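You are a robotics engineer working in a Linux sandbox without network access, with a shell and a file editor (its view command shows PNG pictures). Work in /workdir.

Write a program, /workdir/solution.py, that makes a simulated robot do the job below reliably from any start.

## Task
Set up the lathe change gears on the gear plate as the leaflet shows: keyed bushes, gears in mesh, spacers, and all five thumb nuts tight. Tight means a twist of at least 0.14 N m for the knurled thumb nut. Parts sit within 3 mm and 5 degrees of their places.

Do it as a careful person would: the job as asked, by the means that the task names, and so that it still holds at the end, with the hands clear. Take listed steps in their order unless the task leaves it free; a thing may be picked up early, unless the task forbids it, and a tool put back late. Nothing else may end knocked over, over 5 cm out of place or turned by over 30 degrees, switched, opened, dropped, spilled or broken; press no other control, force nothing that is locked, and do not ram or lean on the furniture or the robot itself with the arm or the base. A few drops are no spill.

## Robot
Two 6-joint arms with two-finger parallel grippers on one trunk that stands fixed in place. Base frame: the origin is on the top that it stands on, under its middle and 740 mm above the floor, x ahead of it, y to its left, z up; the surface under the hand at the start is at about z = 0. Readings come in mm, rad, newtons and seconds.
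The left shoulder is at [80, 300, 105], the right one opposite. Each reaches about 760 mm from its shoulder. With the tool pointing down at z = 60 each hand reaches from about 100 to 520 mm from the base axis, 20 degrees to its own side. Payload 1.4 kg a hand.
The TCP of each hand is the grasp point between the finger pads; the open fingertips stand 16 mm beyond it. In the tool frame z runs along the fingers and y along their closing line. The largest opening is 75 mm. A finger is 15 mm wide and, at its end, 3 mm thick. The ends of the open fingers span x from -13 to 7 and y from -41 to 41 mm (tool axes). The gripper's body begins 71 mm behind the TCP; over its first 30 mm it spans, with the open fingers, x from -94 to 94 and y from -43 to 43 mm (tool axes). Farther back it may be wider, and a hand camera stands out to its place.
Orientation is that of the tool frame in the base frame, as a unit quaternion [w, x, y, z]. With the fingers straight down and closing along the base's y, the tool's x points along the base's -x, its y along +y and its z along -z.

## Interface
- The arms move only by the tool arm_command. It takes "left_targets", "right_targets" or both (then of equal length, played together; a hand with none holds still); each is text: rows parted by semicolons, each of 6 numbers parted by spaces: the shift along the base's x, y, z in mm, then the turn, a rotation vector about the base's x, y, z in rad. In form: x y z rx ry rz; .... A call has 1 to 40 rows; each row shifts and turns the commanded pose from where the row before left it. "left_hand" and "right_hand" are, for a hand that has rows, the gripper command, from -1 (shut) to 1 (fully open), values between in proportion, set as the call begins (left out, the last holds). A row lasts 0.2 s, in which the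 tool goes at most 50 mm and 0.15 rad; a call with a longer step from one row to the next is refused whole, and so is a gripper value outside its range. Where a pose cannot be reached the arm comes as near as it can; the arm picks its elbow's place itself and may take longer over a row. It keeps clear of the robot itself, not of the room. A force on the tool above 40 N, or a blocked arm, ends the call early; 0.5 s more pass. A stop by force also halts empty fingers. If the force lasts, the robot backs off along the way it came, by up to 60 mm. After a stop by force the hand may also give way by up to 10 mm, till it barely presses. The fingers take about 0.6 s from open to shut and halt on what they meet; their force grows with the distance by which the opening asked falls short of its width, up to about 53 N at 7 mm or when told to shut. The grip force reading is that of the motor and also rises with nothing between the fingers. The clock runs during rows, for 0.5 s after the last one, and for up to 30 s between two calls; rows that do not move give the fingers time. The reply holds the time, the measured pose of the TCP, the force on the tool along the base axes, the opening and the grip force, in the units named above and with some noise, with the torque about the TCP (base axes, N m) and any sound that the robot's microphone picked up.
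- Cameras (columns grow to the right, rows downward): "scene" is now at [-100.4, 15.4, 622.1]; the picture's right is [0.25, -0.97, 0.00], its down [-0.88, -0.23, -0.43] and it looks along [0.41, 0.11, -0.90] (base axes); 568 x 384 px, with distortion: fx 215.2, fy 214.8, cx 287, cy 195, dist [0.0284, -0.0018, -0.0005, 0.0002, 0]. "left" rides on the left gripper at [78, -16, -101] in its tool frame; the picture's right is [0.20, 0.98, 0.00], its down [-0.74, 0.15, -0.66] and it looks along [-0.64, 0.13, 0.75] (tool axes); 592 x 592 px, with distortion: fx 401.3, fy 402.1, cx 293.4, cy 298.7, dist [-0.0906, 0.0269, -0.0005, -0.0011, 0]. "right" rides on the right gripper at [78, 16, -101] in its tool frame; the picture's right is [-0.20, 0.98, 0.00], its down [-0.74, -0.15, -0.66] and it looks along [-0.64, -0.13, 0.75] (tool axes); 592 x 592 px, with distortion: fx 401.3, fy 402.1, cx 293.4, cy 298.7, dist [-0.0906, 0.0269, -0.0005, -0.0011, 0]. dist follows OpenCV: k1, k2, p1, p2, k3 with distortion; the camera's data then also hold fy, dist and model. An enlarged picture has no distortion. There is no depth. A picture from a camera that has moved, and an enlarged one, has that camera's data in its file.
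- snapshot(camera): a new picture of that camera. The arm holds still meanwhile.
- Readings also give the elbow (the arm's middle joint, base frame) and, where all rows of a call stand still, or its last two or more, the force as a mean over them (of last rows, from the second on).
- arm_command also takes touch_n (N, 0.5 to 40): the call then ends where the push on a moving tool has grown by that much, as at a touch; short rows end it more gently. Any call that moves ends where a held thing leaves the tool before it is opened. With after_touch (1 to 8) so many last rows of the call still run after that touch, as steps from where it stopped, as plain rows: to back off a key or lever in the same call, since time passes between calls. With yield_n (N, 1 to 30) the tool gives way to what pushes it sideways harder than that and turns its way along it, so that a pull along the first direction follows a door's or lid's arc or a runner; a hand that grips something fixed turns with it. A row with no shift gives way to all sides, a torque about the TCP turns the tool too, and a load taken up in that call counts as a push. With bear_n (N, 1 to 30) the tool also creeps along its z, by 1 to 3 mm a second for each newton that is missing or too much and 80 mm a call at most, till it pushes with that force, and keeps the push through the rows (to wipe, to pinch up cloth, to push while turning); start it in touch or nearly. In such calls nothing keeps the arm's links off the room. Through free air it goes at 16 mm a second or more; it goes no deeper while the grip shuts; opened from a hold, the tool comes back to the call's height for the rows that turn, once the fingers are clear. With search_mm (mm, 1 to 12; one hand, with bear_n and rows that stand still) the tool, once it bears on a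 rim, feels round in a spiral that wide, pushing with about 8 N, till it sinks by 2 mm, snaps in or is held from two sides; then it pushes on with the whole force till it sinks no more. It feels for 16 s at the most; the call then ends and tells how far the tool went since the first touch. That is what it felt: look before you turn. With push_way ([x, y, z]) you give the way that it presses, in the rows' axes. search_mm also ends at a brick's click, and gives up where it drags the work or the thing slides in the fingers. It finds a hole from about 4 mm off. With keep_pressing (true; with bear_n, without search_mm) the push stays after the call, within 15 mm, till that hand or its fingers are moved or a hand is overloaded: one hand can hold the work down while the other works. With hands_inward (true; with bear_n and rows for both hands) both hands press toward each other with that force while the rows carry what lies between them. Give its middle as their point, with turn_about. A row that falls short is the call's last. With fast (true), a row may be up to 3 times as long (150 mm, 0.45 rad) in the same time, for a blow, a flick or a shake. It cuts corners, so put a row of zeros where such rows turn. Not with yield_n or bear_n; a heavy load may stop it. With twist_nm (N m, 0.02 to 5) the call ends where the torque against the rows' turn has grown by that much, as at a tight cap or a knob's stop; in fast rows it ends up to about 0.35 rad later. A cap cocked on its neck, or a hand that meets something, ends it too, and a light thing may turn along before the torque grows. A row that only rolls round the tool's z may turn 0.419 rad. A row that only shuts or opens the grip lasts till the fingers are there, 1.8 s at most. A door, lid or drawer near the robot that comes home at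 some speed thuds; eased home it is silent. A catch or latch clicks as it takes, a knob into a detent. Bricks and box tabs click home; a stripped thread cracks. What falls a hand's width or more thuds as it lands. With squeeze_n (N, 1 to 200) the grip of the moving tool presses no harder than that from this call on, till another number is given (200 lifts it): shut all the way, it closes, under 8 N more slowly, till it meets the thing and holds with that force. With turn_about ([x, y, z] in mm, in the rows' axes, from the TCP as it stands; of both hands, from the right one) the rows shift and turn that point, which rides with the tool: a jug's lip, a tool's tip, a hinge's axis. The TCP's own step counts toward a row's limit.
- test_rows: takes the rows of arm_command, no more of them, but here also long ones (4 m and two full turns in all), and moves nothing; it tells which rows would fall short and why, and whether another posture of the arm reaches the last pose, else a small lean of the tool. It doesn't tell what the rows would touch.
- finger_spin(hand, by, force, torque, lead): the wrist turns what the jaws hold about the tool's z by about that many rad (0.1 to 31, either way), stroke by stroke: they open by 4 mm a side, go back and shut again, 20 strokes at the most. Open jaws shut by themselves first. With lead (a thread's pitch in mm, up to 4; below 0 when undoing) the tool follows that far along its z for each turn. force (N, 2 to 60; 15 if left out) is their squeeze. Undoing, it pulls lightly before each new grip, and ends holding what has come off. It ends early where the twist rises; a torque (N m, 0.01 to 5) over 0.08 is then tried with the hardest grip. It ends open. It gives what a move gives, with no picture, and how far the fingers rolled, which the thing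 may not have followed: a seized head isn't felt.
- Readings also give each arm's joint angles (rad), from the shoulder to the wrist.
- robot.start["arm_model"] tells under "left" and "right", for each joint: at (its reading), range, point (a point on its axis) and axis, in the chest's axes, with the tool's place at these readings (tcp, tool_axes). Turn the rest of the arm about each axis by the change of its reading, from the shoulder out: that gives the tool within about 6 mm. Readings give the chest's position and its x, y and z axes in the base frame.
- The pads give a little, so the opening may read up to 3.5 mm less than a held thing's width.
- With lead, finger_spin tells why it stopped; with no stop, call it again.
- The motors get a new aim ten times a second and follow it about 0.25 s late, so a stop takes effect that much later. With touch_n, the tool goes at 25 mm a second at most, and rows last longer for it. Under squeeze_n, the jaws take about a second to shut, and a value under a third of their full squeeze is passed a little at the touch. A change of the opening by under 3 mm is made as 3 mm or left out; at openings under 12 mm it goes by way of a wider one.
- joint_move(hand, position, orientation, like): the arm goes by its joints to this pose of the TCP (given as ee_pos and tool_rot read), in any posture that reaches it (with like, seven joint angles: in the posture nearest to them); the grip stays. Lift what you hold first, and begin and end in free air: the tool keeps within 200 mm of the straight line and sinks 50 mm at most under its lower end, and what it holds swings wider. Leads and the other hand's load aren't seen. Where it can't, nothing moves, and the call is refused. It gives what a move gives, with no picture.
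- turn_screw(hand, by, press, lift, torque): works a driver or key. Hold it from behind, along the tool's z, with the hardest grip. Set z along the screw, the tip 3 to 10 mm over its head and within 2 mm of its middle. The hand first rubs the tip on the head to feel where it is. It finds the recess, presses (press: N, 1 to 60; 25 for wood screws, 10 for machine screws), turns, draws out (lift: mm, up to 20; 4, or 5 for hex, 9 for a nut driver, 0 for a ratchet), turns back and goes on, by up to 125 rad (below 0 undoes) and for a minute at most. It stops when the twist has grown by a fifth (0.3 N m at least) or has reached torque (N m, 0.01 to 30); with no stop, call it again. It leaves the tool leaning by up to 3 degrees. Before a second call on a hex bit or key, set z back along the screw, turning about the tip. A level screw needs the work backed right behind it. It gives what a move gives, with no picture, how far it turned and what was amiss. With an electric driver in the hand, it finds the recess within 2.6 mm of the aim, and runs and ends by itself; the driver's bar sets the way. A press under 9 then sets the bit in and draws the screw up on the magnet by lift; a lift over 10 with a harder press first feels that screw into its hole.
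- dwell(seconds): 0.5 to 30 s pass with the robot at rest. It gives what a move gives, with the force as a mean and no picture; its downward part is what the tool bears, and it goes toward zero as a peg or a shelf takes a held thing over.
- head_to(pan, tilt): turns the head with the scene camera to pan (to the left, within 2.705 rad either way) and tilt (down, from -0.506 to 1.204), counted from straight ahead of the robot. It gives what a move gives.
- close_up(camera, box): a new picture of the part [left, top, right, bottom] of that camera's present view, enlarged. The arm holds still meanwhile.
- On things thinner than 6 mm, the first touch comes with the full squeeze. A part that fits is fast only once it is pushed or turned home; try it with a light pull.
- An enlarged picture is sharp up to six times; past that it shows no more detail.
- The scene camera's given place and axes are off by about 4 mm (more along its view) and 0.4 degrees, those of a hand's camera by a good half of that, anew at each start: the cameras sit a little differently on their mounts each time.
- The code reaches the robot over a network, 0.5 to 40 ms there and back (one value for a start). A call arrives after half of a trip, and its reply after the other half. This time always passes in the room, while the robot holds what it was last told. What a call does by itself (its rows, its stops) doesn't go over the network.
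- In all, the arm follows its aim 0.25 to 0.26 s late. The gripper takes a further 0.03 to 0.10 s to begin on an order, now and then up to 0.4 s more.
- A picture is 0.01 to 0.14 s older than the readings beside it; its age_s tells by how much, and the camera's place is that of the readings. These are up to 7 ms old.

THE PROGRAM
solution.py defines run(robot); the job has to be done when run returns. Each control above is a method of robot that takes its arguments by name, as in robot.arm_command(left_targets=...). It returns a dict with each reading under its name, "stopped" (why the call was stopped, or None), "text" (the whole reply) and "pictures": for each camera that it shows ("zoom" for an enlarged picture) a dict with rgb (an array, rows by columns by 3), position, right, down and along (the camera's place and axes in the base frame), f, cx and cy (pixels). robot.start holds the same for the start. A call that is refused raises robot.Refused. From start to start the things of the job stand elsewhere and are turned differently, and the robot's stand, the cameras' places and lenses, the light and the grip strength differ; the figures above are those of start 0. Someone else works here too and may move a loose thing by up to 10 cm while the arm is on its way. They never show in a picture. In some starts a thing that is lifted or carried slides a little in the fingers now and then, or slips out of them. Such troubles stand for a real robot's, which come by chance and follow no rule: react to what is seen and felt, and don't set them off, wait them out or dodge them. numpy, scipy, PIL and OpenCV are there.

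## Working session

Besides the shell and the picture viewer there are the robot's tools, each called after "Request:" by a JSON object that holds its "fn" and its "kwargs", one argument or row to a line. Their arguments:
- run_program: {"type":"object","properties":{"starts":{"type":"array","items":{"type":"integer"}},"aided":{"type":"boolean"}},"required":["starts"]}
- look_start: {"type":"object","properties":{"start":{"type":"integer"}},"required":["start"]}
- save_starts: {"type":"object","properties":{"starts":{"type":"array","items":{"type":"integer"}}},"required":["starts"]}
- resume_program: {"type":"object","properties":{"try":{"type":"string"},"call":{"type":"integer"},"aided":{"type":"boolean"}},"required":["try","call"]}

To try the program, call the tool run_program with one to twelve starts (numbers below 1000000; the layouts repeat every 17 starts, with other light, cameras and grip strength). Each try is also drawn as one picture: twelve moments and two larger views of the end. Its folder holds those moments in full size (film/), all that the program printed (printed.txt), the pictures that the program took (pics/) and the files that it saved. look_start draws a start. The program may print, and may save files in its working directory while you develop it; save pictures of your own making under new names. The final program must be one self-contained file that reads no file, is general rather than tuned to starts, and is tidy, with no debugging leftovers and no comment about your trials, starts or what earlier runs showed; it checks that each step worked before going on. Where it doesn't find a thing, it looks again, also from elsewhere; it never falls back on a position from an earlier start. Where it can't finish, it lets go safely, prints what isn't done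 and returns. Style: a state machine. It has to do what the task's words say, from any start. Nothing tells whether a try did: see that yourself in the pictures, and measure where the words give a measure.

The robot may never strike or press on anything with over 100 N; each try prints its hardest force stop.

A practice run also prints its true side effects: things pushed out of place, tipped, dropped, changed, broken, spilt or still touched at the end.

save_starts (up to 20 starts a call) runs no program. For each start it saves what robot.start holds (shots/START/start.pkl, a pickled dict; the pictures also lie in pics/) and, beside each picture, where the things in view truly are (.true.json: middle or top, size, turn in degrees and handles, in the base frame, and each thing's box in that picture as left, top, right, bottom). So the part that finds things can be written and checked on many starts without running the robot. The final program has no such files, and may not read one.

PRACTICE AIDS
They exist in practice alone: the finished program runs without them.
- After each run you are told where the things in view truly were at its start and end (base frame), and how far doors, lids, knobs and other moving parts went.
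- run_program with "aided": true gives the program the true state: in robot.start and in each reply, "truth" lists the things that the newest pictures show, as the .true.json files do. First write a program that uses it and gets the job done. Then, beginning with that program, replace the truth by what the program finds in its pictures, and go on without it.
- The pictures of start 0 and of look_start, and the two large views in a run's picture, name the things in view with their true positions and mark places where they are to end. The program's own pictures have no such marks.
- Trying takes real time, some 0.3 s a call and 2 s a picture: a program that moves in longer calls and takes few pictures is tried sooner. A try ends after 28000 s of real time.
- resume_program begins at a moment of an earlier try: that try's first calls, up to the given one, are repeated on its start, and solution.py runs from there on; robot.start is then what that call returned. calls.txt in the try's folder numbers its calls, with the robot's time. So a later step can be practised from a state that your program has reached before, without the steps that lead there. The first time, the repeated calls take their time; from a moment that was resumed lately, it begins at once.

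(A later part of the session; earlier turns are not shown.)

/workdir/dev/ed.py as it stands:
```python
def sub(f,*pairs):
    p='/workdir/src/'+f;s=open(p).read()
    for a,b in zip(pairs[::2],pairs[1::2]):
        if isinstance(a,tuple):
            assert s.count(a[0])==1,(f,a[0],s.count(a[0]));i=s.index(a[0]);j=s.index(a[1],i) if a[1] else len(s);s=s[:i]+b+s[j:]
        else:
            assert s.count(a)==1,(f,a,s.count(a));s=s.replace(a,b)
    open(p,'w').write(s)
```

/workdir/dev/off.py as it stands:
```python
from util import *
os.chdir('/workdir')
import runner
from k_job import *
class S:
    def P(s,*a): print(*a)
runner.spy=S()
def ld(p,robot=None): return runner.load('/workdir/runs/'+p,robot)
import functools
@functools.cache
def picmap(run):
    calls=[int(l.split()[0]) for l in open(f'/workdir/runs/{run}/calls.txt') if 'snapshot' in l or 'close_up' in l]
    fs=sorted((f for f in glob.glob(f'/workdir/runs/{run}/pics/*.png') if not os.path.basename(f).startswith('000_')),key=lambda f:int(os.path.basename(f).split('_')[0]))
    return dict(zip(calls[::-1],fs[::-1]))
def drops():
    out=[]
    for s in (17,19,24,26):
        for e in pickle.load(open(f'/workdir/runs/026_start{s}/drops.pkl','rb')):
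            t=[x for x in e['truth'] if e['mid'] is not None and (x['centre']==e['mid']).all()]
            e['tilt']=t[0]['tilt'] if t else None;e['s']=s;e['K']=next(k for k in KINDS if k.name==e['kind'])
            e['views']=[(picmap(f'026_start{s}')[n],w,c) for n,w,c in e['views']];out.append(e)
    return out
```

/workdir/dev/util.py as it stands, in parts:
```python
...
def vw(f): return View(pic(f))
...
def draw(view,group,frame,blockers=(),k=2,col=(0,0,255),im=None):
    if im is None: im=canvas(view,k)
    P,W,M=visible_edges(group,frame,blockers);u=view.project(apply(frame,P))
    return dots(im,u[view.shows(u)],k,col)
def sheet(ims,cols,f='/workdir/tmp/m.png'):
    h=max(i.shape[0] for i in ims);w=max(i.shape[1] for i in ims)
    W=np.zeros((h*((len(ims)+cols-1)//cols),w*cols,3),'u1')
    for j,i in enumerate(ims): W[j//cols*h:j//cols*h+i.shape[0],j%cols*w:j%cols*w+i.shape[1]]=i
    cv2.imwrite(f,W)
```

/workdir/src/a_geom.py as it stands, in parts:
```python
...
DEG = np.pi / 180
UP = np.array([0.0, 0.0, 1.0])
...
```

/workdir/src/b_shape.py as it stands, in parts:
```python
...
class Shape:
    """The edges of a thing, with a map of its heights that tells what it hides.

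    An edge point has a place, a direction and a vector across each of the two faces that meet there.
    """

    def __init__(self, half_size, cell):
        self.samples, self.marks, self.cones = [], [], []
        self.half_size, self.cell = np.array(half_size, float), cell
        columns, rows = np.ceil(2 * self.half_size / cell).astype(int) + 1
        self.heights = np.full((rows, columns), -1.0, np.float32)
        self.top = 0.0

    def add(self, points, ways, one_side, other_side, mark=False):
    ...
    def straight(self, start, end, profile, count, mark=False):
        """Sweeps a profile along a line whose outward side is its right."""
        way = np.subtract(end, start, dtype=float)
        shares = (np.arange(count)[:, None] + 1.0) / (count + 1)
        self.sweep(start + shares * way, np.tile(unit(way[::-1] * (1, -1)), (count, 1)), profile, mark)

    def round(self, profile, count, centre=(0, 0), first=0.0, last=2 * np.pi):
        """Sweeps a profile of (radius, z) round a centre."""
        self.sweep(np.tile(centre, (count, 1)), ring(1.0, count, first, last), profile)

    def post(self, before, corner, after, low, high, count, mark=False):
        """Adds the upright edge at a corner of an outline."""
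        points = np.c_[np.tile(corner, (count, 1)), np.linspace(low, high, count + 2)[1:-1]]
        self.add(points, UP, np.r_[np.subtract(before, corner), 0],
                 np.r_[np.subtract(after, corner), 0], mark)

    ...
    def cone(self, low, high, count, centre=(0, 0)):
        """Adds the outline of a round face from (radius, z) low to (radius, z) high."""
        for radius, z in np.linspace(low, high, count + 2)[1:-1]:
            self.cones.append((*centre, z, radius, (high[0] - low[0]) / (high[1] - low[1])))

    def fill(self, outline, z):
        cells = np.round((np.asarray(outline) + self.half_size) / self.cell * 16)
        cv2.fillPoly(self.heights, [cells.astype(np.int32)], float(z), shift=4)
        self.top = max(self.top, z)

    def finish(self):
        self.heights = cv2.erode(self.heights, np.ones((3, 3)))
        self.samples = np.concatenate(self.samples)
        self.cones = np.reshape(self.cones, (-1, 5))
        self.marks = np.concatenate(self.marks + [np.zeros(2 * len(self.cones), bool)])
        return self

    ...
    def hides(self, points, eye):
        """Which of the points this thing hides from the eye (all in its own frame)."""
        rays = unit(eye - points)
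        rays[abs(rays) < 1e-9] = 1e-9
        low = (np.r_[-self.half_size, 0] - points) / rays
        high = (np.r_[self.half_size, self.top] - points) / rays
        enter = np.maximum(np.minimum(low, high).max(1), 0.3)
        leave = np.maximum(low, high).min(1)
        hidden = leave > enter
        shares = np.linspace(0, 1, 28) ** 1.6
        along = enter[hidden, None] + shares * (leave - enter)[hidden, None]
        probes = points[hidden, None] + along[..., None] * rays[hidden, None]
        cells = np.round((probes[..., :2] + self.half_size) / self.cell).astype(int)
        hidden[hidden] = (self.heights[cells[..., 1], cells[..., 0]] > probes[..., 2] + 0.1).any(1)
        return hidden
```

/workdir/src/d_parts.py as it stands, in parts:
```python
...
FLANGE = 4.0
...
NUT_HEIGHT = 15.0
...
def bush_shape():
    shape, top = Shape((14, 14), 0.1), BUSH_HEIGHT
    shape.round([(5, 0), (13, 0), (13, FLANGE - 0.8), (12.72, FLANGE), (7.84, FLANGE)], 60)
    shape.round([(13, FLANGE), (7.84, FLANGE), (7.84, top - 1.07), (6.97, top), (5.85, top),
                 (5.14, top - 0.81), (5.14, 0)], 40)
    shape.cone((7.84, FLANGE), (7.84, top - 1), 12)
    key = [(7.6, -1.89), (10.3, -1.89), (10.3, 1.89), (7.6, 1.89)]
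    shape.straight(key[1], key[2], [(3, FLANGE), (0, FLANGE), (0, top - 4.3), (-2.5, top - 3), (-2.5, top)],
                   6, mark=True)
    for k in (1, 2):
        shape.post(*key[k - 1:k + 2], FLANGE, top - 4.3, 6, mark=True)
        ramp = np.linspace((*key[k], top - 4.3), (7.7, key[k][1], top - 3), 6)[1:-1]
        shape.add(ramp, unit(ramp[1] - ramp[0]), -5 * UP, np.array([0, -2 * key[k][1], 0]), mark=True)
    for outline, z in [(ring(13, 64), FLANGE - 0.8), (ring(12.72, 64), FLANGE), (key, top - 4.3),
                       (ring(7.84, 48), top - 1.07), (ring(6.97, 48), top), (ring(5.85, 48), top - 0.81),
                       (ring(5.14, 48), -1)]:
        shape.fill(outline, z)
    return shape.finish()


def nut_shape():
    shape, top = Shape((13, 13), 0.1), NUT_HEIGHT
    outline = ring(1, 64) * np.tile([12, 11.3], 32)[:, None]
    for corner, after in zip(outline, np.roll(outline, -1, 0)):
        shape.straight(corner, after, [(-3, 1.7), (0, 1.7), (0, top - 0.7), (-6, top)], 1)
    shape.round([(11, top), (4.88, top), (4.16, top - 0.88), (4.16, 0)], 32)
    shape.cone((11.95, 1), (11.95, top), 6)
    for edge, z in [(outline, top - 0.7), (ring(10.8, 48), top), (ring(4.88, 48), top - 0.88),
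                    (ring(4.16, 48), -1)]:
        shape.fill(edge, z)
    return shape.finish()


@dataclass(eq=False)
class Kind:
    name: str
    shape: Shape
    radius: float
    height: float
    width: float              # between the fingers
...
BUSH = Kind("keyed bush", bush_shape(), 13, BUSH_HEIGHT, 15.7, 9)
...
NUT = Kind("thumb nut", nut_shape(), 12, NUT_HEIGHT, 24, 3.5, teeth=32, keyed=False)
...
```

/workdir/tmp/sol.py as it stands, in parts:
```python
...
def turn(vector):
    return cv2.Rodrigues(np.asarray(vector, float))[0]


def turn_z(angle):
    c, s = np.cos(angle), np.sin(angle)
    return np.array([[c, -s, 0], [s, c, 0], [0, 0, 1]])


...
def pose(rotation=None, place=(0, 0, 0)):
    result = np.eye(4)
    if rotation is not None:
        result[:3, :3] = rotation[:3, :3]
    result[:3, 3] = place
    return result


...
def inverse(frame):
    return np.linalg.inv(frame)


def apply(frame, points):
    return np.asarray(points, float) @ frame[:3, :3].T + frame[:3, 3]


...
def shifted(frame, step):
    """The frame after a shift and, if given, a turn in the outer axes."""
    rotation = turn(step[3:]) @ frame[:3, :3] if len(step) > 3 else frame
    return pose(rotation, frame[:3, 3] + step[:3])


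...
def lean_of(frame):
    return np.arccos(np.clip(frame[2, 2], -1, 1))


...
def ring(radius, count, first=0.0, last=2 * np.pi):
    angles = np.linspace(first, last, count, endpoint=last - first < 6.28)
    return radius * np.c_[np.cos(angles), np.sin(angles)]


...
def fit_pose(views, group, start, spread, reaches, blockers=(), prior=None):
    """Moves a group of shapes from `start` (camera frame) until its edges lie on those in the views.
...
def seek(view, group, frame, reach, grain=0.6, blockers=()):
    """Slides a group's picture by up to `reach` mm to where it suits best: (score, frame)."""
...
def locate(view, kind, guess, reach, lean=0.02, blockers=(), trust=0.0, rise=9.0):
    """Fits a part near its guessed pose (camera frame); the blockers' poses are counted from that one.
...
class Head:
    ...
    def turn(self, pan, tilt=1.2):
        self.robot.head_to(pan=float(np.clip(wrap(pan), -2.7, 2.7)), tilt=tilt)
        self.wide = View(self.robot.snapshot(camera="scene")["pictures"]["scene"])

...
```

View /workdir/tmp/m.png

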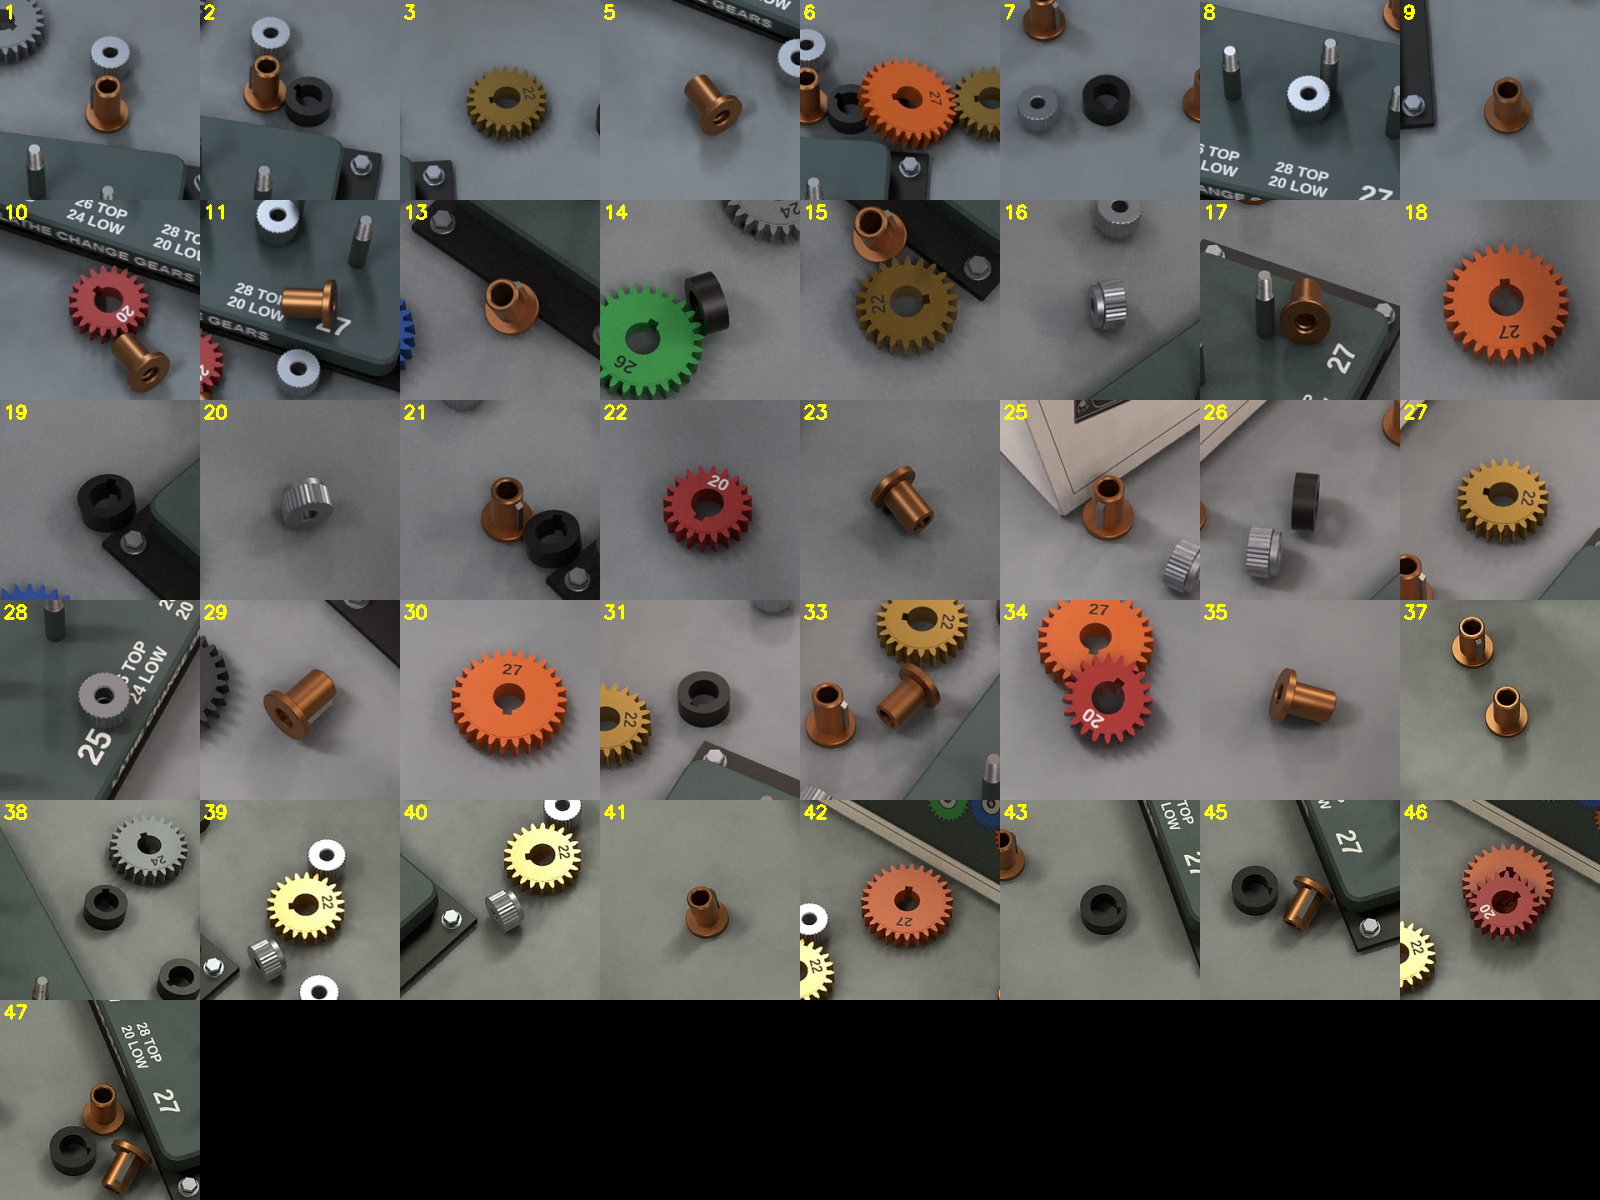

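```bash
cd /workdir; ./lg 026_start19 172 12; echo; ./lg 026_start19 196 18; echo;  ./lg 026_start19 434 12; cat > tmp/a.py <<'E'
import sys; sys.path.insert(0,'/workdir/dev')
from off import *
D=drops();ims=[]
for k in (16,20,40,29):
    for f,w,c in D[k]['views'][2:]:
        im=cv2.imread(f)[76:516,76:516];ims.append(cv2.resize(im,(400,400),interpolation=cv2.INTER_AREA))
sheet(ims,4)
E
python tmp/a.py
```

```text
[174 301s] see nut sh 0.87 lk 0.60 key 0.00 156 [-0.63 2.9 -1.01 1.11 2.42 -5.59]
[175 301s] == take nut on stud 2 t270 c31 m262
[180 312s] see nut sh 0.96 lk 0.56 key 0.00 154 [0.97 -1.08 1.34 1.81 1.14 -0.46]
[184 322s] at grasp [-0.09 0.28 -0.15 0.37 -0.08 0.35]
[185 323s] gripped 22.6 56.5
[186 325s] ! arm_command ['stopped in row 5 (right hand): the held thing left the tool; the commanded pose is now the measured one'] stopped in row 5 (right han
[186 325s] SETBACK the right arm did not get through: stopped in row 5 (right hand): the held thing left the tool; the commanded pose is now the measured one
[186 325s] == recover nut on stud 2 t287 c31 m262
[191 334s] plate 0.88 377 [0.29 0.49 0.47 0.46 0.32 -0.14]
[191 334s] == check nut on stud 2 t294 c31 m262
[192 334s] see nut sh 0.23 lk 0.09 key 0.00 155 [-0.68 5.25 -12.45 0.58 0.31 -5.16]
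[193 334s] see nut sh 0.15 lk 0.05 key 0.00 149 [3.5 -5.69 6.58 0.34 -0.29 3.93]

[197 343s] == begin_step nut on stud 2 t305 c33 m262
[197 343s] == choose nut on stud 2 t305 c33 m262
[197 343s] choice right 4.2 True None [379.52 -19.72 0. ] [0.82 0.61 1.21 1.32 0. -1.76] tilt 0.00
[197 343s] == approach nut on stud 2 t306 c34 m262
[200 354s] see nut sh 0.89 lk 0.58 key 0.00 150 [-2.08 3.15 -1.12 1.22 2.19 1.77]
[201 354s] == take nut on stud 2 t314 c34 m262
[204 360s] see nut sh 0.94 lk 0.57 key 0.00 154 [0.6 -0.77 1.8 1.15 1.48 0.11]
[207 367s] at grasp [-0.02 0.76 0.38 -0.07 -0.1 -0. ]
[208 368s] gripped 22.5 57.3
[210 370s] see nut sh 0.14 lk 0.03 key 0.00 132 [8.16 -1.38 3.07 2.58 -0.41 -7.15]
[210 370s] see nut sh 0.34 lk 0.09 key 0.00 127 [9.08 -7.36 1.77 19.91 4.89 -1.07]
[210 370s] SETBACK the nut doesn't show in the fingers
[210 370s] == recover nut on stud 2 t327 c35 m262
[211 371s] ! arm_command ['stopped in row 1 (right hand): the held thing left the tool; the commanded pose is now the measured one'] stopped in row 1 (right han
[219 381s] plate 0.86 372 [0.02 -0.3 0.37 0.27 0.23 -0.16]
[219 381s] == check nut on stud 2 t336 c35 m262
[220 381s] see nut sh 0.23 lk 0.08 key 0.00 149 [-0.46 3.4 -10.28 0.39 0.14 6.65]
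[221 381s] see nut sh 0.12 lk 0.05 key 0.00 153 [5.79 3.16 -7.78 1.25 -0.34 -1.82]

[434 813s] see bush sh 0.89 lk 0.77 key 0.92 289 [-3.12 2.08 0.53 -1.09 0.41 117.3 ]
[434 813s] == choose bush on stud 4 t694 c55 m262
[434 813s] choice right 3.8 True None [490.62 -434.2 0.4 ] [-0.21 0.69 1.05 1.4 0. -1.87] tilt 0.00
[434 813s] == approach bush on stud 4 t695 c55 m262
[437 818s] see bush sh 0.95 lk 0.84 key 2.64 305 [-0.07 -0.17 0.52 -0.08 0.07 -5.43]
[438 818s] == take bush on stud 4 t698 c55 m262
[440 822s] see bush sh 0.97 lk 0.80 key 2.81 299 [0.03 -0.14 -0.52 -0.24 0.02 -0.35]
[446 837s] at grasp [0.74 -0.08 0.88 -0.16 -0.26 0.24]
[447 838s] gripped 14.2 57.2
[448 840s] ! arm_command ['stopped in row 5 (right hand): the held thing left the tool; the commanded pose is now the measured one'] stopped in row 5 (right han
[448 840s] SETBACK the right arm did not get through: stopped in row 5 (right hand): the held thing left the tool; the commanded pose is now the measured one
[448 840s] == recover bush on stud 4 t711 c56 m262
```

View /workdir/tmp/m.png

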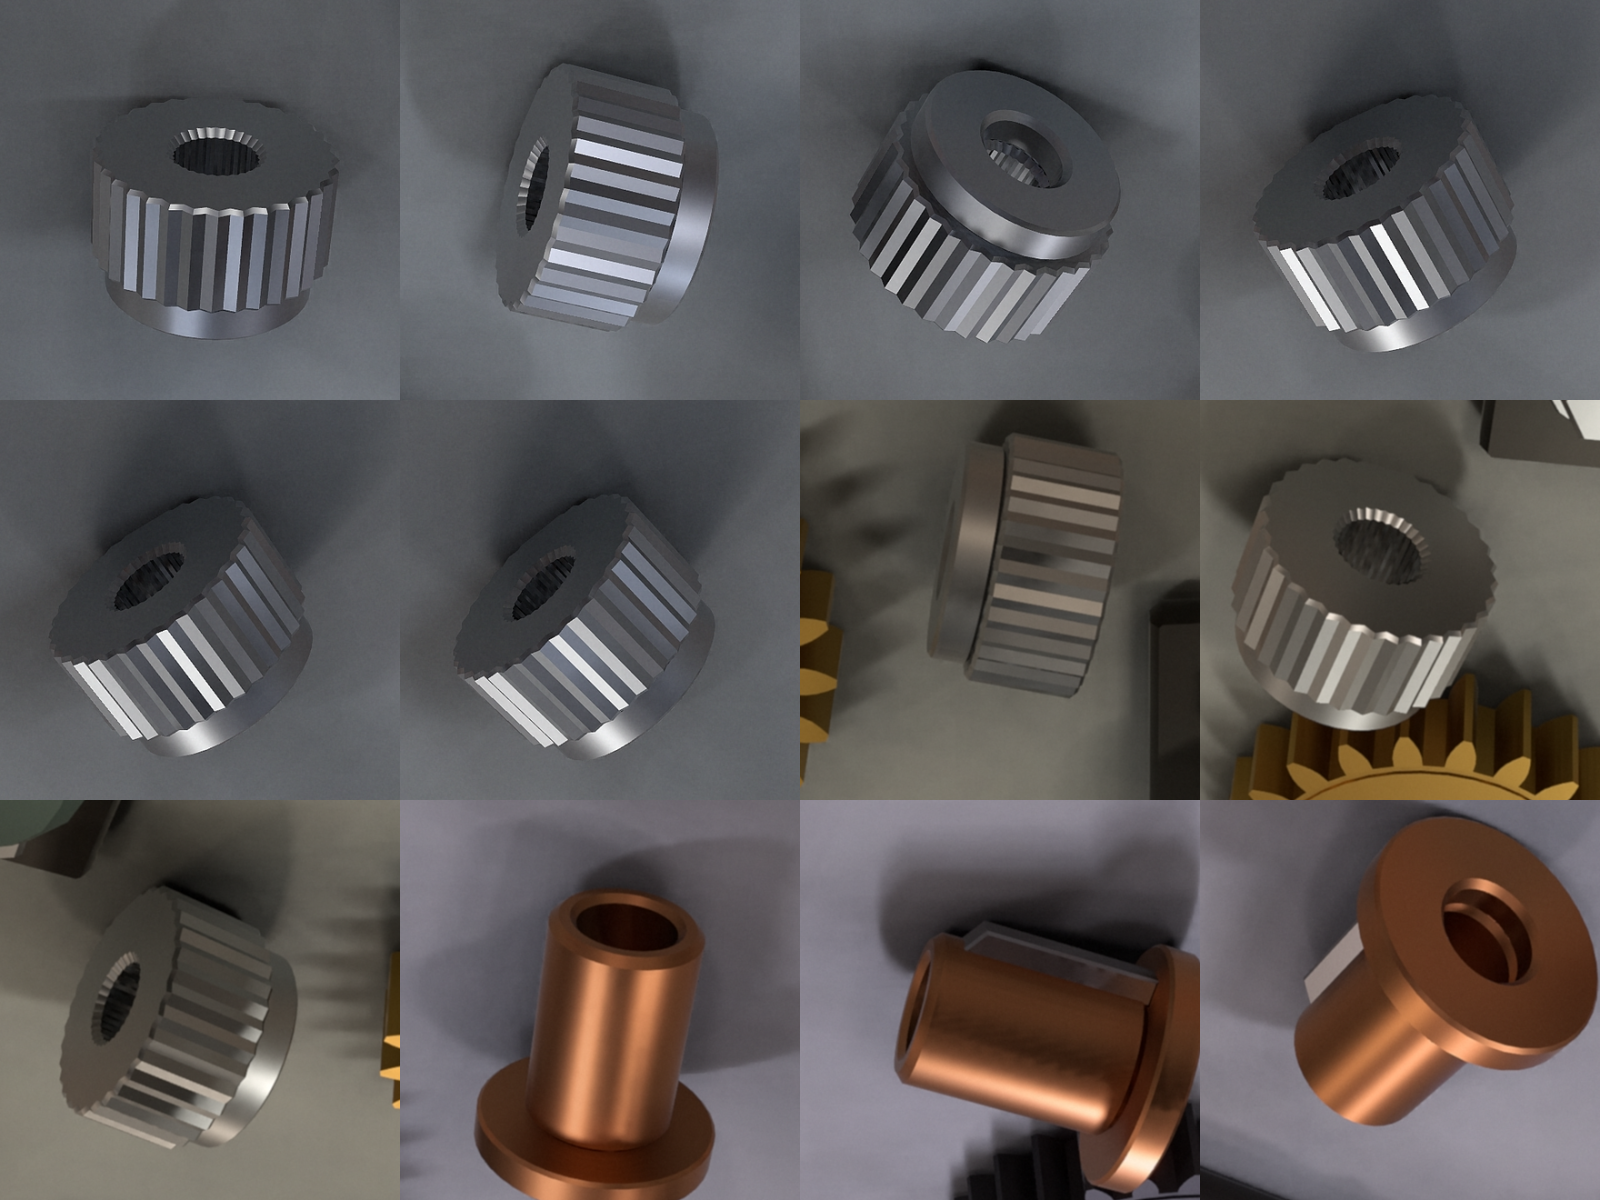

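```bash
cd /workdir; cp -r src tmp/src_025; cat > tmp/e.py <<'E'
import sys; sys.path.insert(0,'/workdir/dev')
from ed import sub
sub('b_shape.py',
'"""The edges of a thing, with a map of its heights that tells what it hides.','"""The edges of a thing, with maps of its upper and lower side that tell what it hides.',
'''        self.top = 0.0
''','''        self.floors = np.zeros_like(self.heights)
        self.top = 0.0
''',
('    def fill(self','    def finish'),'''    def fill(self, outline, z, underside=False):
        cells = np.round((np.asarray(outline) + self.half_size) / self.cell * 16)
        cv2.fillPoly(self.floors if underside else self.heights, [cells.astype(np.int32)], float(z), shift=4)
        self.top = max(self.top, z)

''',
'''        self.samples = np.concatenate(self.samples)
''','''        self.floors = cv2.dilate(self.floors, np.ones((3, 3)))
        self.samples = np.concatenate(self.samples)
''',
('        cells = np.round((probes','        return hidden'),'''        columns, rows = np.round((probes[..., :2] + self.half_size) / self.cell).astype(int).transpose(2, 0, 1)
        z = probes[..., 2]
        hidden[hidden] = ((self.heights[rows, columns] > z + 0.1) & (self.floors[rows, columns] < z)).any(1)
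''')
sub('d_parts.py',
('    shape.round([(5, 0), (13, 0)','    shape.cone((7.84'),'''    shape.round([(5.85, 0), (12.3, 0), (13, 0.7), (13, FLANGE - 0.8), (12.72, FLANGE), (7.84, FLANGE)], 60)
    shape.round([(13, FLANGE), (7.84, FLANGE), (7.84, top - 1.07), (6.97, top), (5.85, top),
                 (5.14, top - 0.81), (5.14, 0.8), (5.85, 0), (12.3, 0)], 40)
''',
'''        shape.fill(outline, z)
    return shape.finish()


def nut''','''        shape.fill(outline, z)
    for radius, z in [(13.5, 0.7), (12.3, 0), (5.85, 0.8)]:
        shape.fill(ring(radius, 48), z, underside=True)
    return shape.finish()


def nut''',
('def nut_shape','@dataclass'),'''def nut_shape():
    shape, top, collar = Shape((13, 13), 0.1), NUT_HEIGHT, 4.6
    outline = ring(1, 64) * np.tile([12, 11.3], 32)[:, None]
    for before, corner, after in zip(np.roll(outline, 1, 0), outline, np.roll(outline, -1, 0)):
        shape.straight(corner, after, [(-2, collar - 0.6), (0, collar), (0, top - 0.7), (-6, top)], 1)
        shape.post(before, corner, after, collar, top, 2)
    shape.round([(11, top), (4.88, top), (4.16, top - 0.88), (4.16, 0.88), (4.88, 0), (9.3, 0)], 32)
    shape.round([(4.88, 0), (9.3, 0), (10, 0.7), (10, collar)], 48)
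    shape.cone((11.95, collar), (11.95, top), 5)
    shape.cone((10, 0), (10, collar), 2)
    for edge, z in [(outline, top - 0.7), (ring(10.8, 48), top), (ring(4.88, 48), top - 0.88),
                    (ring(4.16, 48), -1)]:
        shape.fill(edge, z)
    for radius, z in [(12.5, collar), (10, 0.7), (9.3, 0), (4.88, 0.88)]:
        shape.fill(ring(radius, 48), z, underside=True)
    return shape.finish()


''')
E
python tmp/e.py; cat > dev/stray.py <<'E'
from off import *
def attitudes(kind):
    leans=[(0,1),(0.22,6),(0.44,12),(0.7,18),(1.05,24)]
    if kind is BUSH: leans+=[(1.4,30),(1.76,36),(np.pi,1)]
    elif kind is NUT: leans+=[(np.pi/2,30),(2.8,6),(np.pi,1)]
    else: leans+=[(1.56,30)]
    return np.array([turn(lean*np.r_[way,0]) for lean,count in leans for way in ring(1,count)])
def standing(kind,rot,mid): return pose(rot,mid-rot[:,2]*kind.height/2)
def about_middle(kind,frame,vec):
    mid=apply(frame,kind.height/2*UP)
    return standing(kind,turn(vec)@frame[:3,:3],mid)
def proposals(view,camera,kind,spot,reach,grain):
    g=[(kind.shape,I)]
    return sorted((seek(view,g,inverse(camera)@standing(kind,r,spot),reach,grain) for r in attitudes(kind)),key=lambda f:-f[0])
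def refine(view,kind,frame,grain):
    g=[(kind.shape,I)]
    best=seek(view,g,frame,2,grain)
    for size in (1,1,0.5,0.5):
        for axis in range(4):
            f=best[1];mid=apply(f,kind.height/2*UP)
            for s in(-size,size):
                if axis<2: t=about_middle(kind,f,s*0.12*f[:3,axis])
                elif axis==2:
                    if not kind.teeth: continue
                    t=f@pose(turn_z(s*2/kind.teeth))
                else: t=shifted(f,s*0.03*mid)
                best=max(best,seek(view,g,t,2,grain),key=lambda f:f[0])
    return best
E
cat > tmp/a.py <<'E'
import sys; sys.path.insert(0,'/workdir/dev')
from stray import *
D=drops();ims=[]
for k in (16,20,40,29):
    e=D[k];K=e['K']
    for f,w,c in e['views'][2:]:
        v=vw(f);t=time.time();P=proposals(v,c,K,e['mid'],12,1.0);t1=time.time()
        R=[refine(v,K,p[1],.6) for p in P[:4]];b=max(R,key=lambda f:f[0]);t2=time.time()
        fit=locate(v,K,b[1],1.5,0.03,rise=9)
        W=c@fit.pose
        print(k,np.array([p[0] for p in P[:4]]),np.array([p[0] for p in R]),'%.2f %.2f'%(fit.share,fit.likeness),round(lean_of(W)/DEG),apply(W,K.height/2*UP)-e['mid'],'%.1f %.1f %.1f'%(t1-t,t2-t1,time.time()-t2))
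        im=draw(v,[(K.shape,I)],fit.pose,k=1)[76:516,76:516];ims.append(cv2.resize(im,(400,400),interpolation=cv2.INTER_AREA))
sheet(ims,4)
E
python tmp/a.py
```

```text
16 [0.37 0.34 0.33 0.33] [0.43 0.25 0.38 0.41] 0.36 0.17 60 [-2.17  5.12 -8.19] 0.2 0.4 0.1
16 [0.54 0.48 0.39 0.33] [0.53 0.51 0.58 0.52] 0.45 0.21 88 [ 2.29  4.08 -9.3 ] 0.3 0.4 0.1
16 [0.36 0.35 0.33 0.33] [0.33 0.32 0.22 0.41] 0.53 0.20 48 [-5.1   5.1   1.39] 0.3 0.3 0.1
20 [0.41 0.4  0.32 0.31] [0.3  0.45 0.28 0.41] 0.39 0.24 60 [  7.68  -7.21 -10.56] 0.3 0.4 0.1
20 [0.39 0.38 0.36 0.35] [0.26 0.36 0.29 0.4 ] 0.79 0.46 91 [-0.81 -1.27  4.34] 0.3 0.4 0.1
20 [0.45 0.38 0.37 0.36] [0.29 0.36 0.26 0.44] 0.78 0.46 91 [-0.64 -1.29  3.78] 0.3 0.3 0.1
40 [0.5  0.45 0.42 0.4 ] [0.48 0.5  0.45 0.39] 0.29 0.27 94 [1.07 7.94 8.96] 0.3 0.3 0.1
40 [0.36 0.36 0.35 0.34] [0.33 0.37 0.35 0.31] 0.43 0.30 40 [14.42  0.4   4.39] 0.2 0.3 0.1
40 [0.47 0.43 0.36 0.34] [0.41 0.42 0.53 0.38] 0.38 0.37 83 [ 7.84 16.19  5.05] 0.2 0.4 0.1
29 [0.57 0.47 0.44 0.42] [0.62 0.63 0.44 0.29] 0.80 0.72 103 [-3.12  1.29  1.3 ] 0.4 0.3 0.2
29 [0.48 0.43 0.4  0.4 ] [0.51 0.56 0.51 0.55] 0.42 0.48 35 [  7.21  17.23 -13.95] 0.2 0.2 0.2
29 [0.64 0.55 0.52 0.45] [0.64 0.65 0.5  0.31] 0.79 0.68 102 [-2.75  1.99  2.8 ] 0.2 0.2 0.2
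```

View /workdir/tmp/m.png

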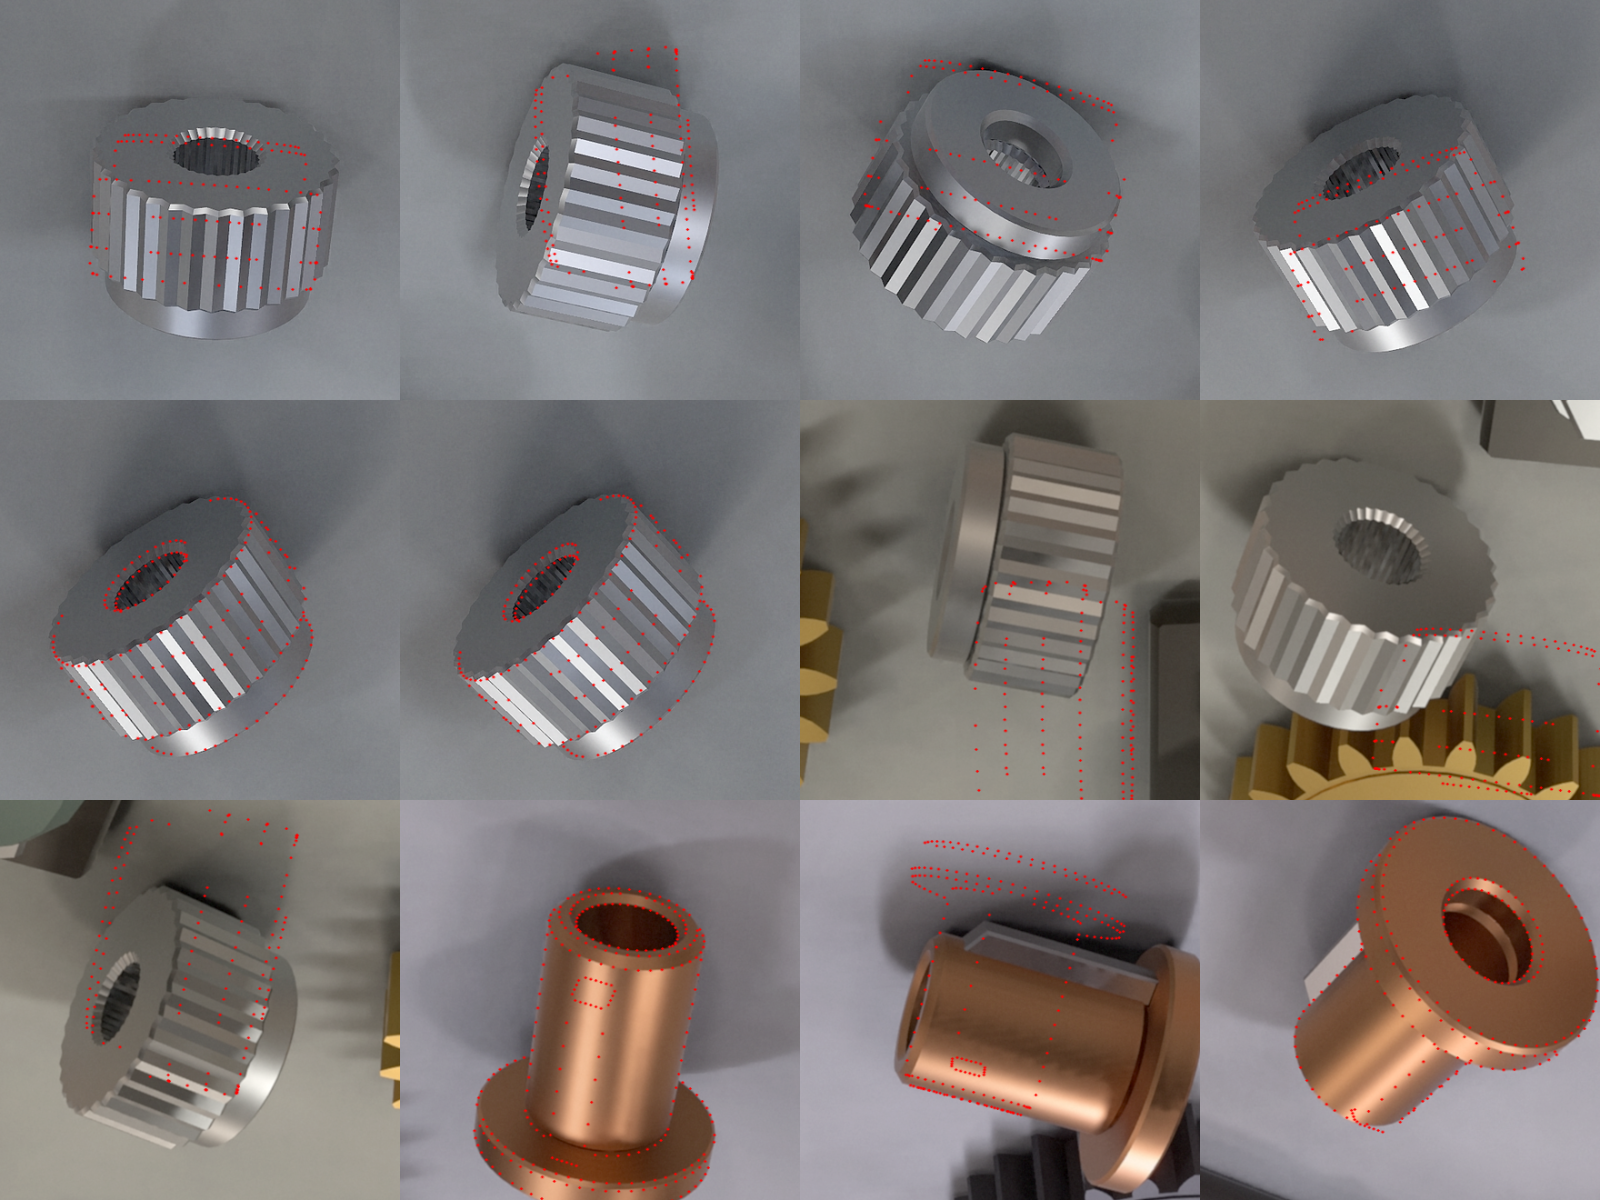

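```bash
cd /workdir; cat >> dev/stray.py <<'E'
def polish(view,kind,frame,reaches,lean=0.15,rise=15):
    g=[(kind.shape,I)]
    k=max(1.0,2.5*frame[2,3]/view.focal[0])
    fit=fit_pose([view],g,frame,[rise]*3+[lean,lean,0.1 if kind.teeth else 1e-4],np.maximum(reaches,0.3*k))
    fit.likeness=seek(view,g,fit.pose,0.1,0.3)[0]
    return fit
def good(e,W):
    K=e['K'];m=apply(W,K.height/2*UP)-e['mid'];l=lean_of(W)/DEG;t=e['tilt']
    if K not in(NUT,BUSH): t=min(t,180-t);l=min(l,180-l)
    return norm(m)<12 and abs(l-t)<8
def cases(which):
    for k,e in enumerate(drops()):
        if e['mid'] is not None and (e['tilt'] not in(0,180) or e['mid'][2]>20):
            for f,w,c in e['views']:
                if w==which: yield k,e,vw(f),c
E
cat > tmp/a.py <<'E'
import sys; sys.path.insert(0,'/workdir/dev')
from stray import *
for k,e,v,c in cases(sys.argv[1]):
        K=e['K'];t=time.time();P=proposals(v,c,K,e['mid'],12,0.6);t1=time.time()
        R=[polish(v,K,p[1],[1.2,.8,.5,.3]) for p in P[:40]];o=np.argsort([-r.merit for r in R]);t2=time.time()
        F=[locate(v,K,R[i].pose,1.5,0.05,rise=9) for i in o[:3]];j=np.argmax([f.merit for f in F]);fit=F[j]
        W=c@fit.pose
        print(k,K.name[-6:],good(e,W),'rank',o[j],'%.2f/%.2f'%(P[o[j]][0],P[0][0]),np.array([R[i].merit for i in o[:3]]),'%.2f'%fit.merit,round(lean_of(W)/DEG),e['tilt'],(apply(W,K.height/2*UP)-e['mid']).round(),'%.1f %.1f'%(t1-t,t2-t1))
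E
python tmp/a.py hand > tmp/o1 & python tmp/a.py headzoom > tmp/o2; wait; cat tmp/o1; echo; cat tmp/o2
```

```text
5 d bush True rank 5 0.39/0.55 [1.36 1.13 0.93] 1.40 102 102 [-1. -1.  1.] 0.4 0.9
5 d bush True rank 6 0.34/0.55 [1.49 1.48 0.8 ] 1.50 102 102 [-1. -2.  1.] 0.4 1.0
5 d bush True rank 4 0.45/0.50 [1.5  1.48 0.91] 1.49 102 102 [-1. -1.  2.] 0.4 1.3
6 ear 27 True rank 6 0.16/0.25 [0.77 0.66 0.65] 1.79 14 14 [ 1. -3. -0.] 0.3 1.3
6 ear 27 True rank 5 0.20/0.31 [0.85 0.71 0.64] 1.63 13 14 [ 2. -2. -0.] 0.3 1.2
6 ear 27 True rank 2 0.21/0.32 [0.76 0.71 0.65] 1.83 14 14 [ 1. -1. -1.] 0.4 1.2
8 mb nut True rank 4 0.40/0.49 [1.42 1.39 1.39] 1.40 1 0 [ 1. -3.  1.] 0.2 0.7
8 mb nut True rank 6 0.37/0.42 [1.49 1.48 1.48] 1.49 0 0 [ 1. -2.  1.] 0.3 1.0
8 mb nut True rank 18 0.27/0.38 [1.13 1.12 1.05] 1.18 1 0 [3. 2. 2.] 0.2 0.9
11 d bush True rank 1 0.55/0.68 [1.54 1.45 1.44] 1.59 102 102 [ 1. -3. -0.] 0.4 0.9
11 d bush True rank 3 0.43/0.70 [1.59 1.57 0.88] 1.55 103 102 [ 0. -3.  1.] 0.5 1.1
11 d bush True rank 0 0.54/0.54 [1.35 1.02 0.85] 1.41 103 102 [ 1. -2. -0.] 0.3 0.8
13 d bush True rank 2 0.42/0.52 [1.38 1.03 0.86] 1.49 17 17 [-2.  1.  1.] 0.5 0.9
13 d bush True rank 7 0.45/0.62 [1.27 1.24 1.17] 1.67 16 17 [-1.  1.  2.] 0.3 0.7
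13 d bush True rank 0 0.64/0.64 [1.66 1.66 1.28] 1.65 17 17 [-1.  1.  2.] 0.3 0.7
14 spacer True rank 3 0.50/0.63 [1.64 1.64 1.6 ] 1.71 91 90 [-2. -1.  2.] 0.1 0.5
14 spacer True rank 4 0.37/0.61 [1.75 1.74 1.67] 1.76 90 90 [-2. -2.  1.] 0.1 0.6
14 spacer True rank 23 0.25/0.42 [1.48 1.4  1.08] 1.55 90 90 [-2. -0.  2.] 0.1 0.6
16 mb nut True rank 3 0.30/0.40 [1.3  1.09 0.8 ] 1.30 91 90 [-0. -2.  5.] 0.2 0.6
16 mb nut True rank 9 0.25/0.41 [1.19 1.15 1.04] 1.23 91 90 [-3. -2.  3.] 0.2 0.6
16 mb nut True rank 1 0.32/0.36 [1.19 1.18 0.9 ] 1.19 90 90 [-4.  3.  4.] 0.2 0.6
17 d bush True rank 6 0.38/0.46 [1.26 1.18 1.  ] 1.25 103 102 [ 0.  2. -2.] 0.3 0.6
17 d bush True rank 6 0.33/0.59 [1.51 1.49 0.87] 1.45 102 102 [-1.  0.  1.] 0.3 0.6
17 d bush True rank 0 0.57/0.57 [1.49 1.42 0.97] 1.42 103 102 [ 0. -0. -1.] 0.3 0.7
19 spacer True rank 2 0.56/0.69 [1.7  1.7  1.69] 1.73 11 12 [-2.  1.  3.] 0.2 0.9
19 spacer True rank 1 0.57/0.69 [1.72 1.72 1.71] 1.76 11 12 [-2. -1.  3.] 0.2 0.7
19 spacer True rank 1 0.48/0.55 [1.62 1.61 1.59] 1.72 11 12 [-1.  0.  3.] 0.2 0.7
20 mb nut True rank 1 0.33/0.33 [1.27 1.27 0.86] 1.27 92 90 [-1. -1.  4.] 0.2 0.6
20 mb nut True rank 2 0.33/0.35 [1.29 1.23 1.17] 1.30 92 90 [-1. -1.  5.] 0.2 0.7
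20 mb nut True rank 1 0.34/0.37 [1.27 1.27 0.82] 1.28 91 90 [-1. -1.  4.] 0.3 0.8
23 d bush True rank 5 0.38/0.46 [1.05 0.76 0.75] 1.22 97 97 [ 0. -1. -0.] 0.3 0.7
23 d bush True rank 1 0.43/0.48 [1.49 1.49 0.99] 1.54 97 97 [-0. -2. -0.] 0.3 0.6
23 d bush True rank 1 0.38/0.42 [1.13 0.81 0.74] 1.18 96 97 [ 0. -1.  0.] 0.3 0.7
26 spacer True rank 2 0.50/0.63 [1.68 1.64 1.64] 1.60 90 90 [-1.  2.  1.] 0.1 0.5
26 spacer True rank 0 0.63/0.63 [1.75 1.71 1.71] 1.76 90 90 [-1.  1.  2.] 0.1 0.5
26 spacer True rank 2 0.43/0.59 [1.79 1.77 1.71] 1.81 90 90 [0. 1. 2.] 0.2 0.8
28 mb nut True rank 0 0.42/0.42 [1.45 1.45 1.45] 1.46 0 0 [2. 1. 2.] 0.3 1.0
28 mb nut True rank 6 0.39/0.48 [1.56 1.55 1.54] 1.56 0 0 [ 1. -0.  2.] 0.2 0.7
28 mb nut True rank 13 0.32/0.48 [1.33 1.33 1.33] 1.33 1 0 [-0.  2.  2.] 0.2 0.7
29 d bush True rank 1 0.43/0.57 [1.56 1.53 0.8 ] 1.58 103 102 [-3.  1.  1.] 0.3 0.7
29 d bush True rank 22 0.31/0.50 [1.23 1.1  0.8 ] 1.34 103 102 [-2.  3.  4.] 0.3 0.7
29 d bush True rank 0 0.60/0.60 [1.5  1.41 1.26] 1.47 102 102 [-3.  2.  3.] 0.3 0.8
33 d bush True rank 4 0.39/0.54 [1.57 1.55 0.83] 1.56 96 97 [1. 2. 1.] 0.3 0.7
33 d bush True rank 0 0.51/0.51 [1.21 1.08 0.82] 1.29 97 97 [1. 3. 1.] 0.3 0.7
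33 d bush True rank 0 0.57/0.57 [1.44 1.42 0.91] 1.49 97 97 [2. 2. 1.] 0.5 0.7
34 ear 20 True rank 10 0.19/0.33 [0.73 0.73 0.72] 1.79 22 21 [ 1.  3. -1.] 0.4 1.4
34 ear 20 True rank 6 0.21/0.28 [1.12 1.02 0.88] 1.84 21 21 [ 1.  2. -0.] 0.2 0.8
34 ear 20 True rank 4 0.21/0.23 [0.58 0.57 0.56] 1.79 21 21 [ 0.  2. -0.] 0.2 0.8
40 mb nut True rank 2 0.37/0.44 [1.16 0.88 0.84] 1.15 88 90 [-6. -3.  4.] 0.2 0.7
40 mb nut True rank 8 0.25/0.37 [1.27 0.97 0.97] 1.29 91 90 [-5. -1.  3.] 0.2 0.7
40 mb nut True rank 4 0.29/0.40 [1.31 1.3  0.75] 1.31 90 90 [-1.  2.  3.] 0.2 0.6
45 d bush True rank 1 0.50/0.61 [1.48 1.44 0.75] 1.57 102 102 [-1. -1.  0.] 0.3 0.7
45 d bush True rank 10 0.36/0.45 [1.34 1.28 0.92] 1.39 102 102 [-3. -1.  1.] 0.3 0.7
45 d bush True rank 3 0.39/0.55 [1.24 0.94 0.75] 1.29 102 102 [-3. -1.  1.] 0.5 0.8
46 ear 20 True rank 1 0.23/0.28 [1.7 1.7 1.7] 1.75 6 6 [-3. -1.  0.] 0.2 0.8
46 ear 20 True rank 3 0.27/0.31 [1.18 0.74 0.73] 1.79 6 6 [-3. -2.  2.] 0.2 0.8
46 ear 20 True rank 6 0.24/0.29 [1.72 0.75 0.63] 1.78 5 6 [-2. -1.  1.] 0.3 0.8

5 d bush True rank 0 0.54/0.54 [1.39 1.38 1.38] 1.37 102 102 [ 2. -2. -1.] 0.6 1.0
6 ear 27 True rank 6 0.19/0.23 [0.89 0.85 0.73] 1.64 14 14 [ 2. -1. -1.] 0.3 0.9
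8 mb nut True rank 15 0.36/0.48 [1.22 1.22 1.22] 1.23 0 0 [ 0. -2.  2.] 0.3 1.2
11 d bush False rank 0 0.55/0.55 [1.21 1.1  0.92] 1.17 62 102 [  5.   7. -19.] 0.6 0.8
13 d bush True rank 0 0.66/0.66 [1.49 1.31 1.09] 1.54 17 17 [ 2. -1. -4.] 0.4 1.1
14 spacer True rank 0 0.45/0.45 [1.44 1.43 1.36] 1.45 90 90 [ 1. -2. -3.] 0.1 0.7
16 mb nut False rank 1 0.32/0.37 [0.91 0.9  0.84] 0.91 89 90 [-13.  -0.  15.] 0.4 0.8
17 d bush True rank 0 0.64/0.64 [1.52 1.51 1.34] 1.50 103 102 [-4.  2.  3.] 0.4 0.8
19 spacer True rank 1 0.55/0.73 [1.68 1.68 1.67] 1.75 11 12 [ 2. -1. -4.] 0.2 0.5
20 mb nut False rank 1 0.26/0.29 [0.99 0.94 0.9 ] 1.02 93 90 [-7.  6. 14.] 0.3 0.7
23 d bush True rank 2 0.37/0.39 [1.25 1.25 1.01] 1.26 97 97 [-1.  0.  1.] 0.4 0.8
26 spacer False rank 1 0.55/0.57 [1.54 1.52 1.38] 1.58 90 90 [ 8. -1. -9.] 0.2 0.5
28 mb nut True rank 4 0.44/0.50 [1.22 1.21 1.21] 1.21 1 0 [ 3. -0. -3.] 0.2 0.6
29 d bush True rank 1 0.47/0.59 [1.42 1.41 1.41] 1.43 102 102 [ 1. -0.  1.] 0.3 0.7
33 d bush True rank 3 0.38/0.45 [1.23 1.23 1.2 ] 1.32 96 97 [-3.  1.  7.] 0.3 0.6
34 ear 20 False rank 2 0.31/0.37 [1.66 1.65 1.62] 1.68 33 21 [ 7.  2. -7.] 0.3 0.7
35 d bush True rank 0 0.50/0.50 [1.21 1.2  0.79] 1.22 102 102 [1. 1. 2.] 0.4 0.7
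40 mb nut True rank 0 0.41/0.41 [1.19 1.16 1.05] 1.21 95 90 [-1. -1. -3.] 0.2 0.6
45 d bush True rank 1 0.43/0.45 [1.15 1.01 0.92] 1.21 103 102 [-1. -0. -3.] 0.3 0.6
46 ear 20 True rank 1 0.28/0.29 [1.5 1.5 1.5] 1.57 6 6 [ 1. -0. -4.] 0.2 0.7
```

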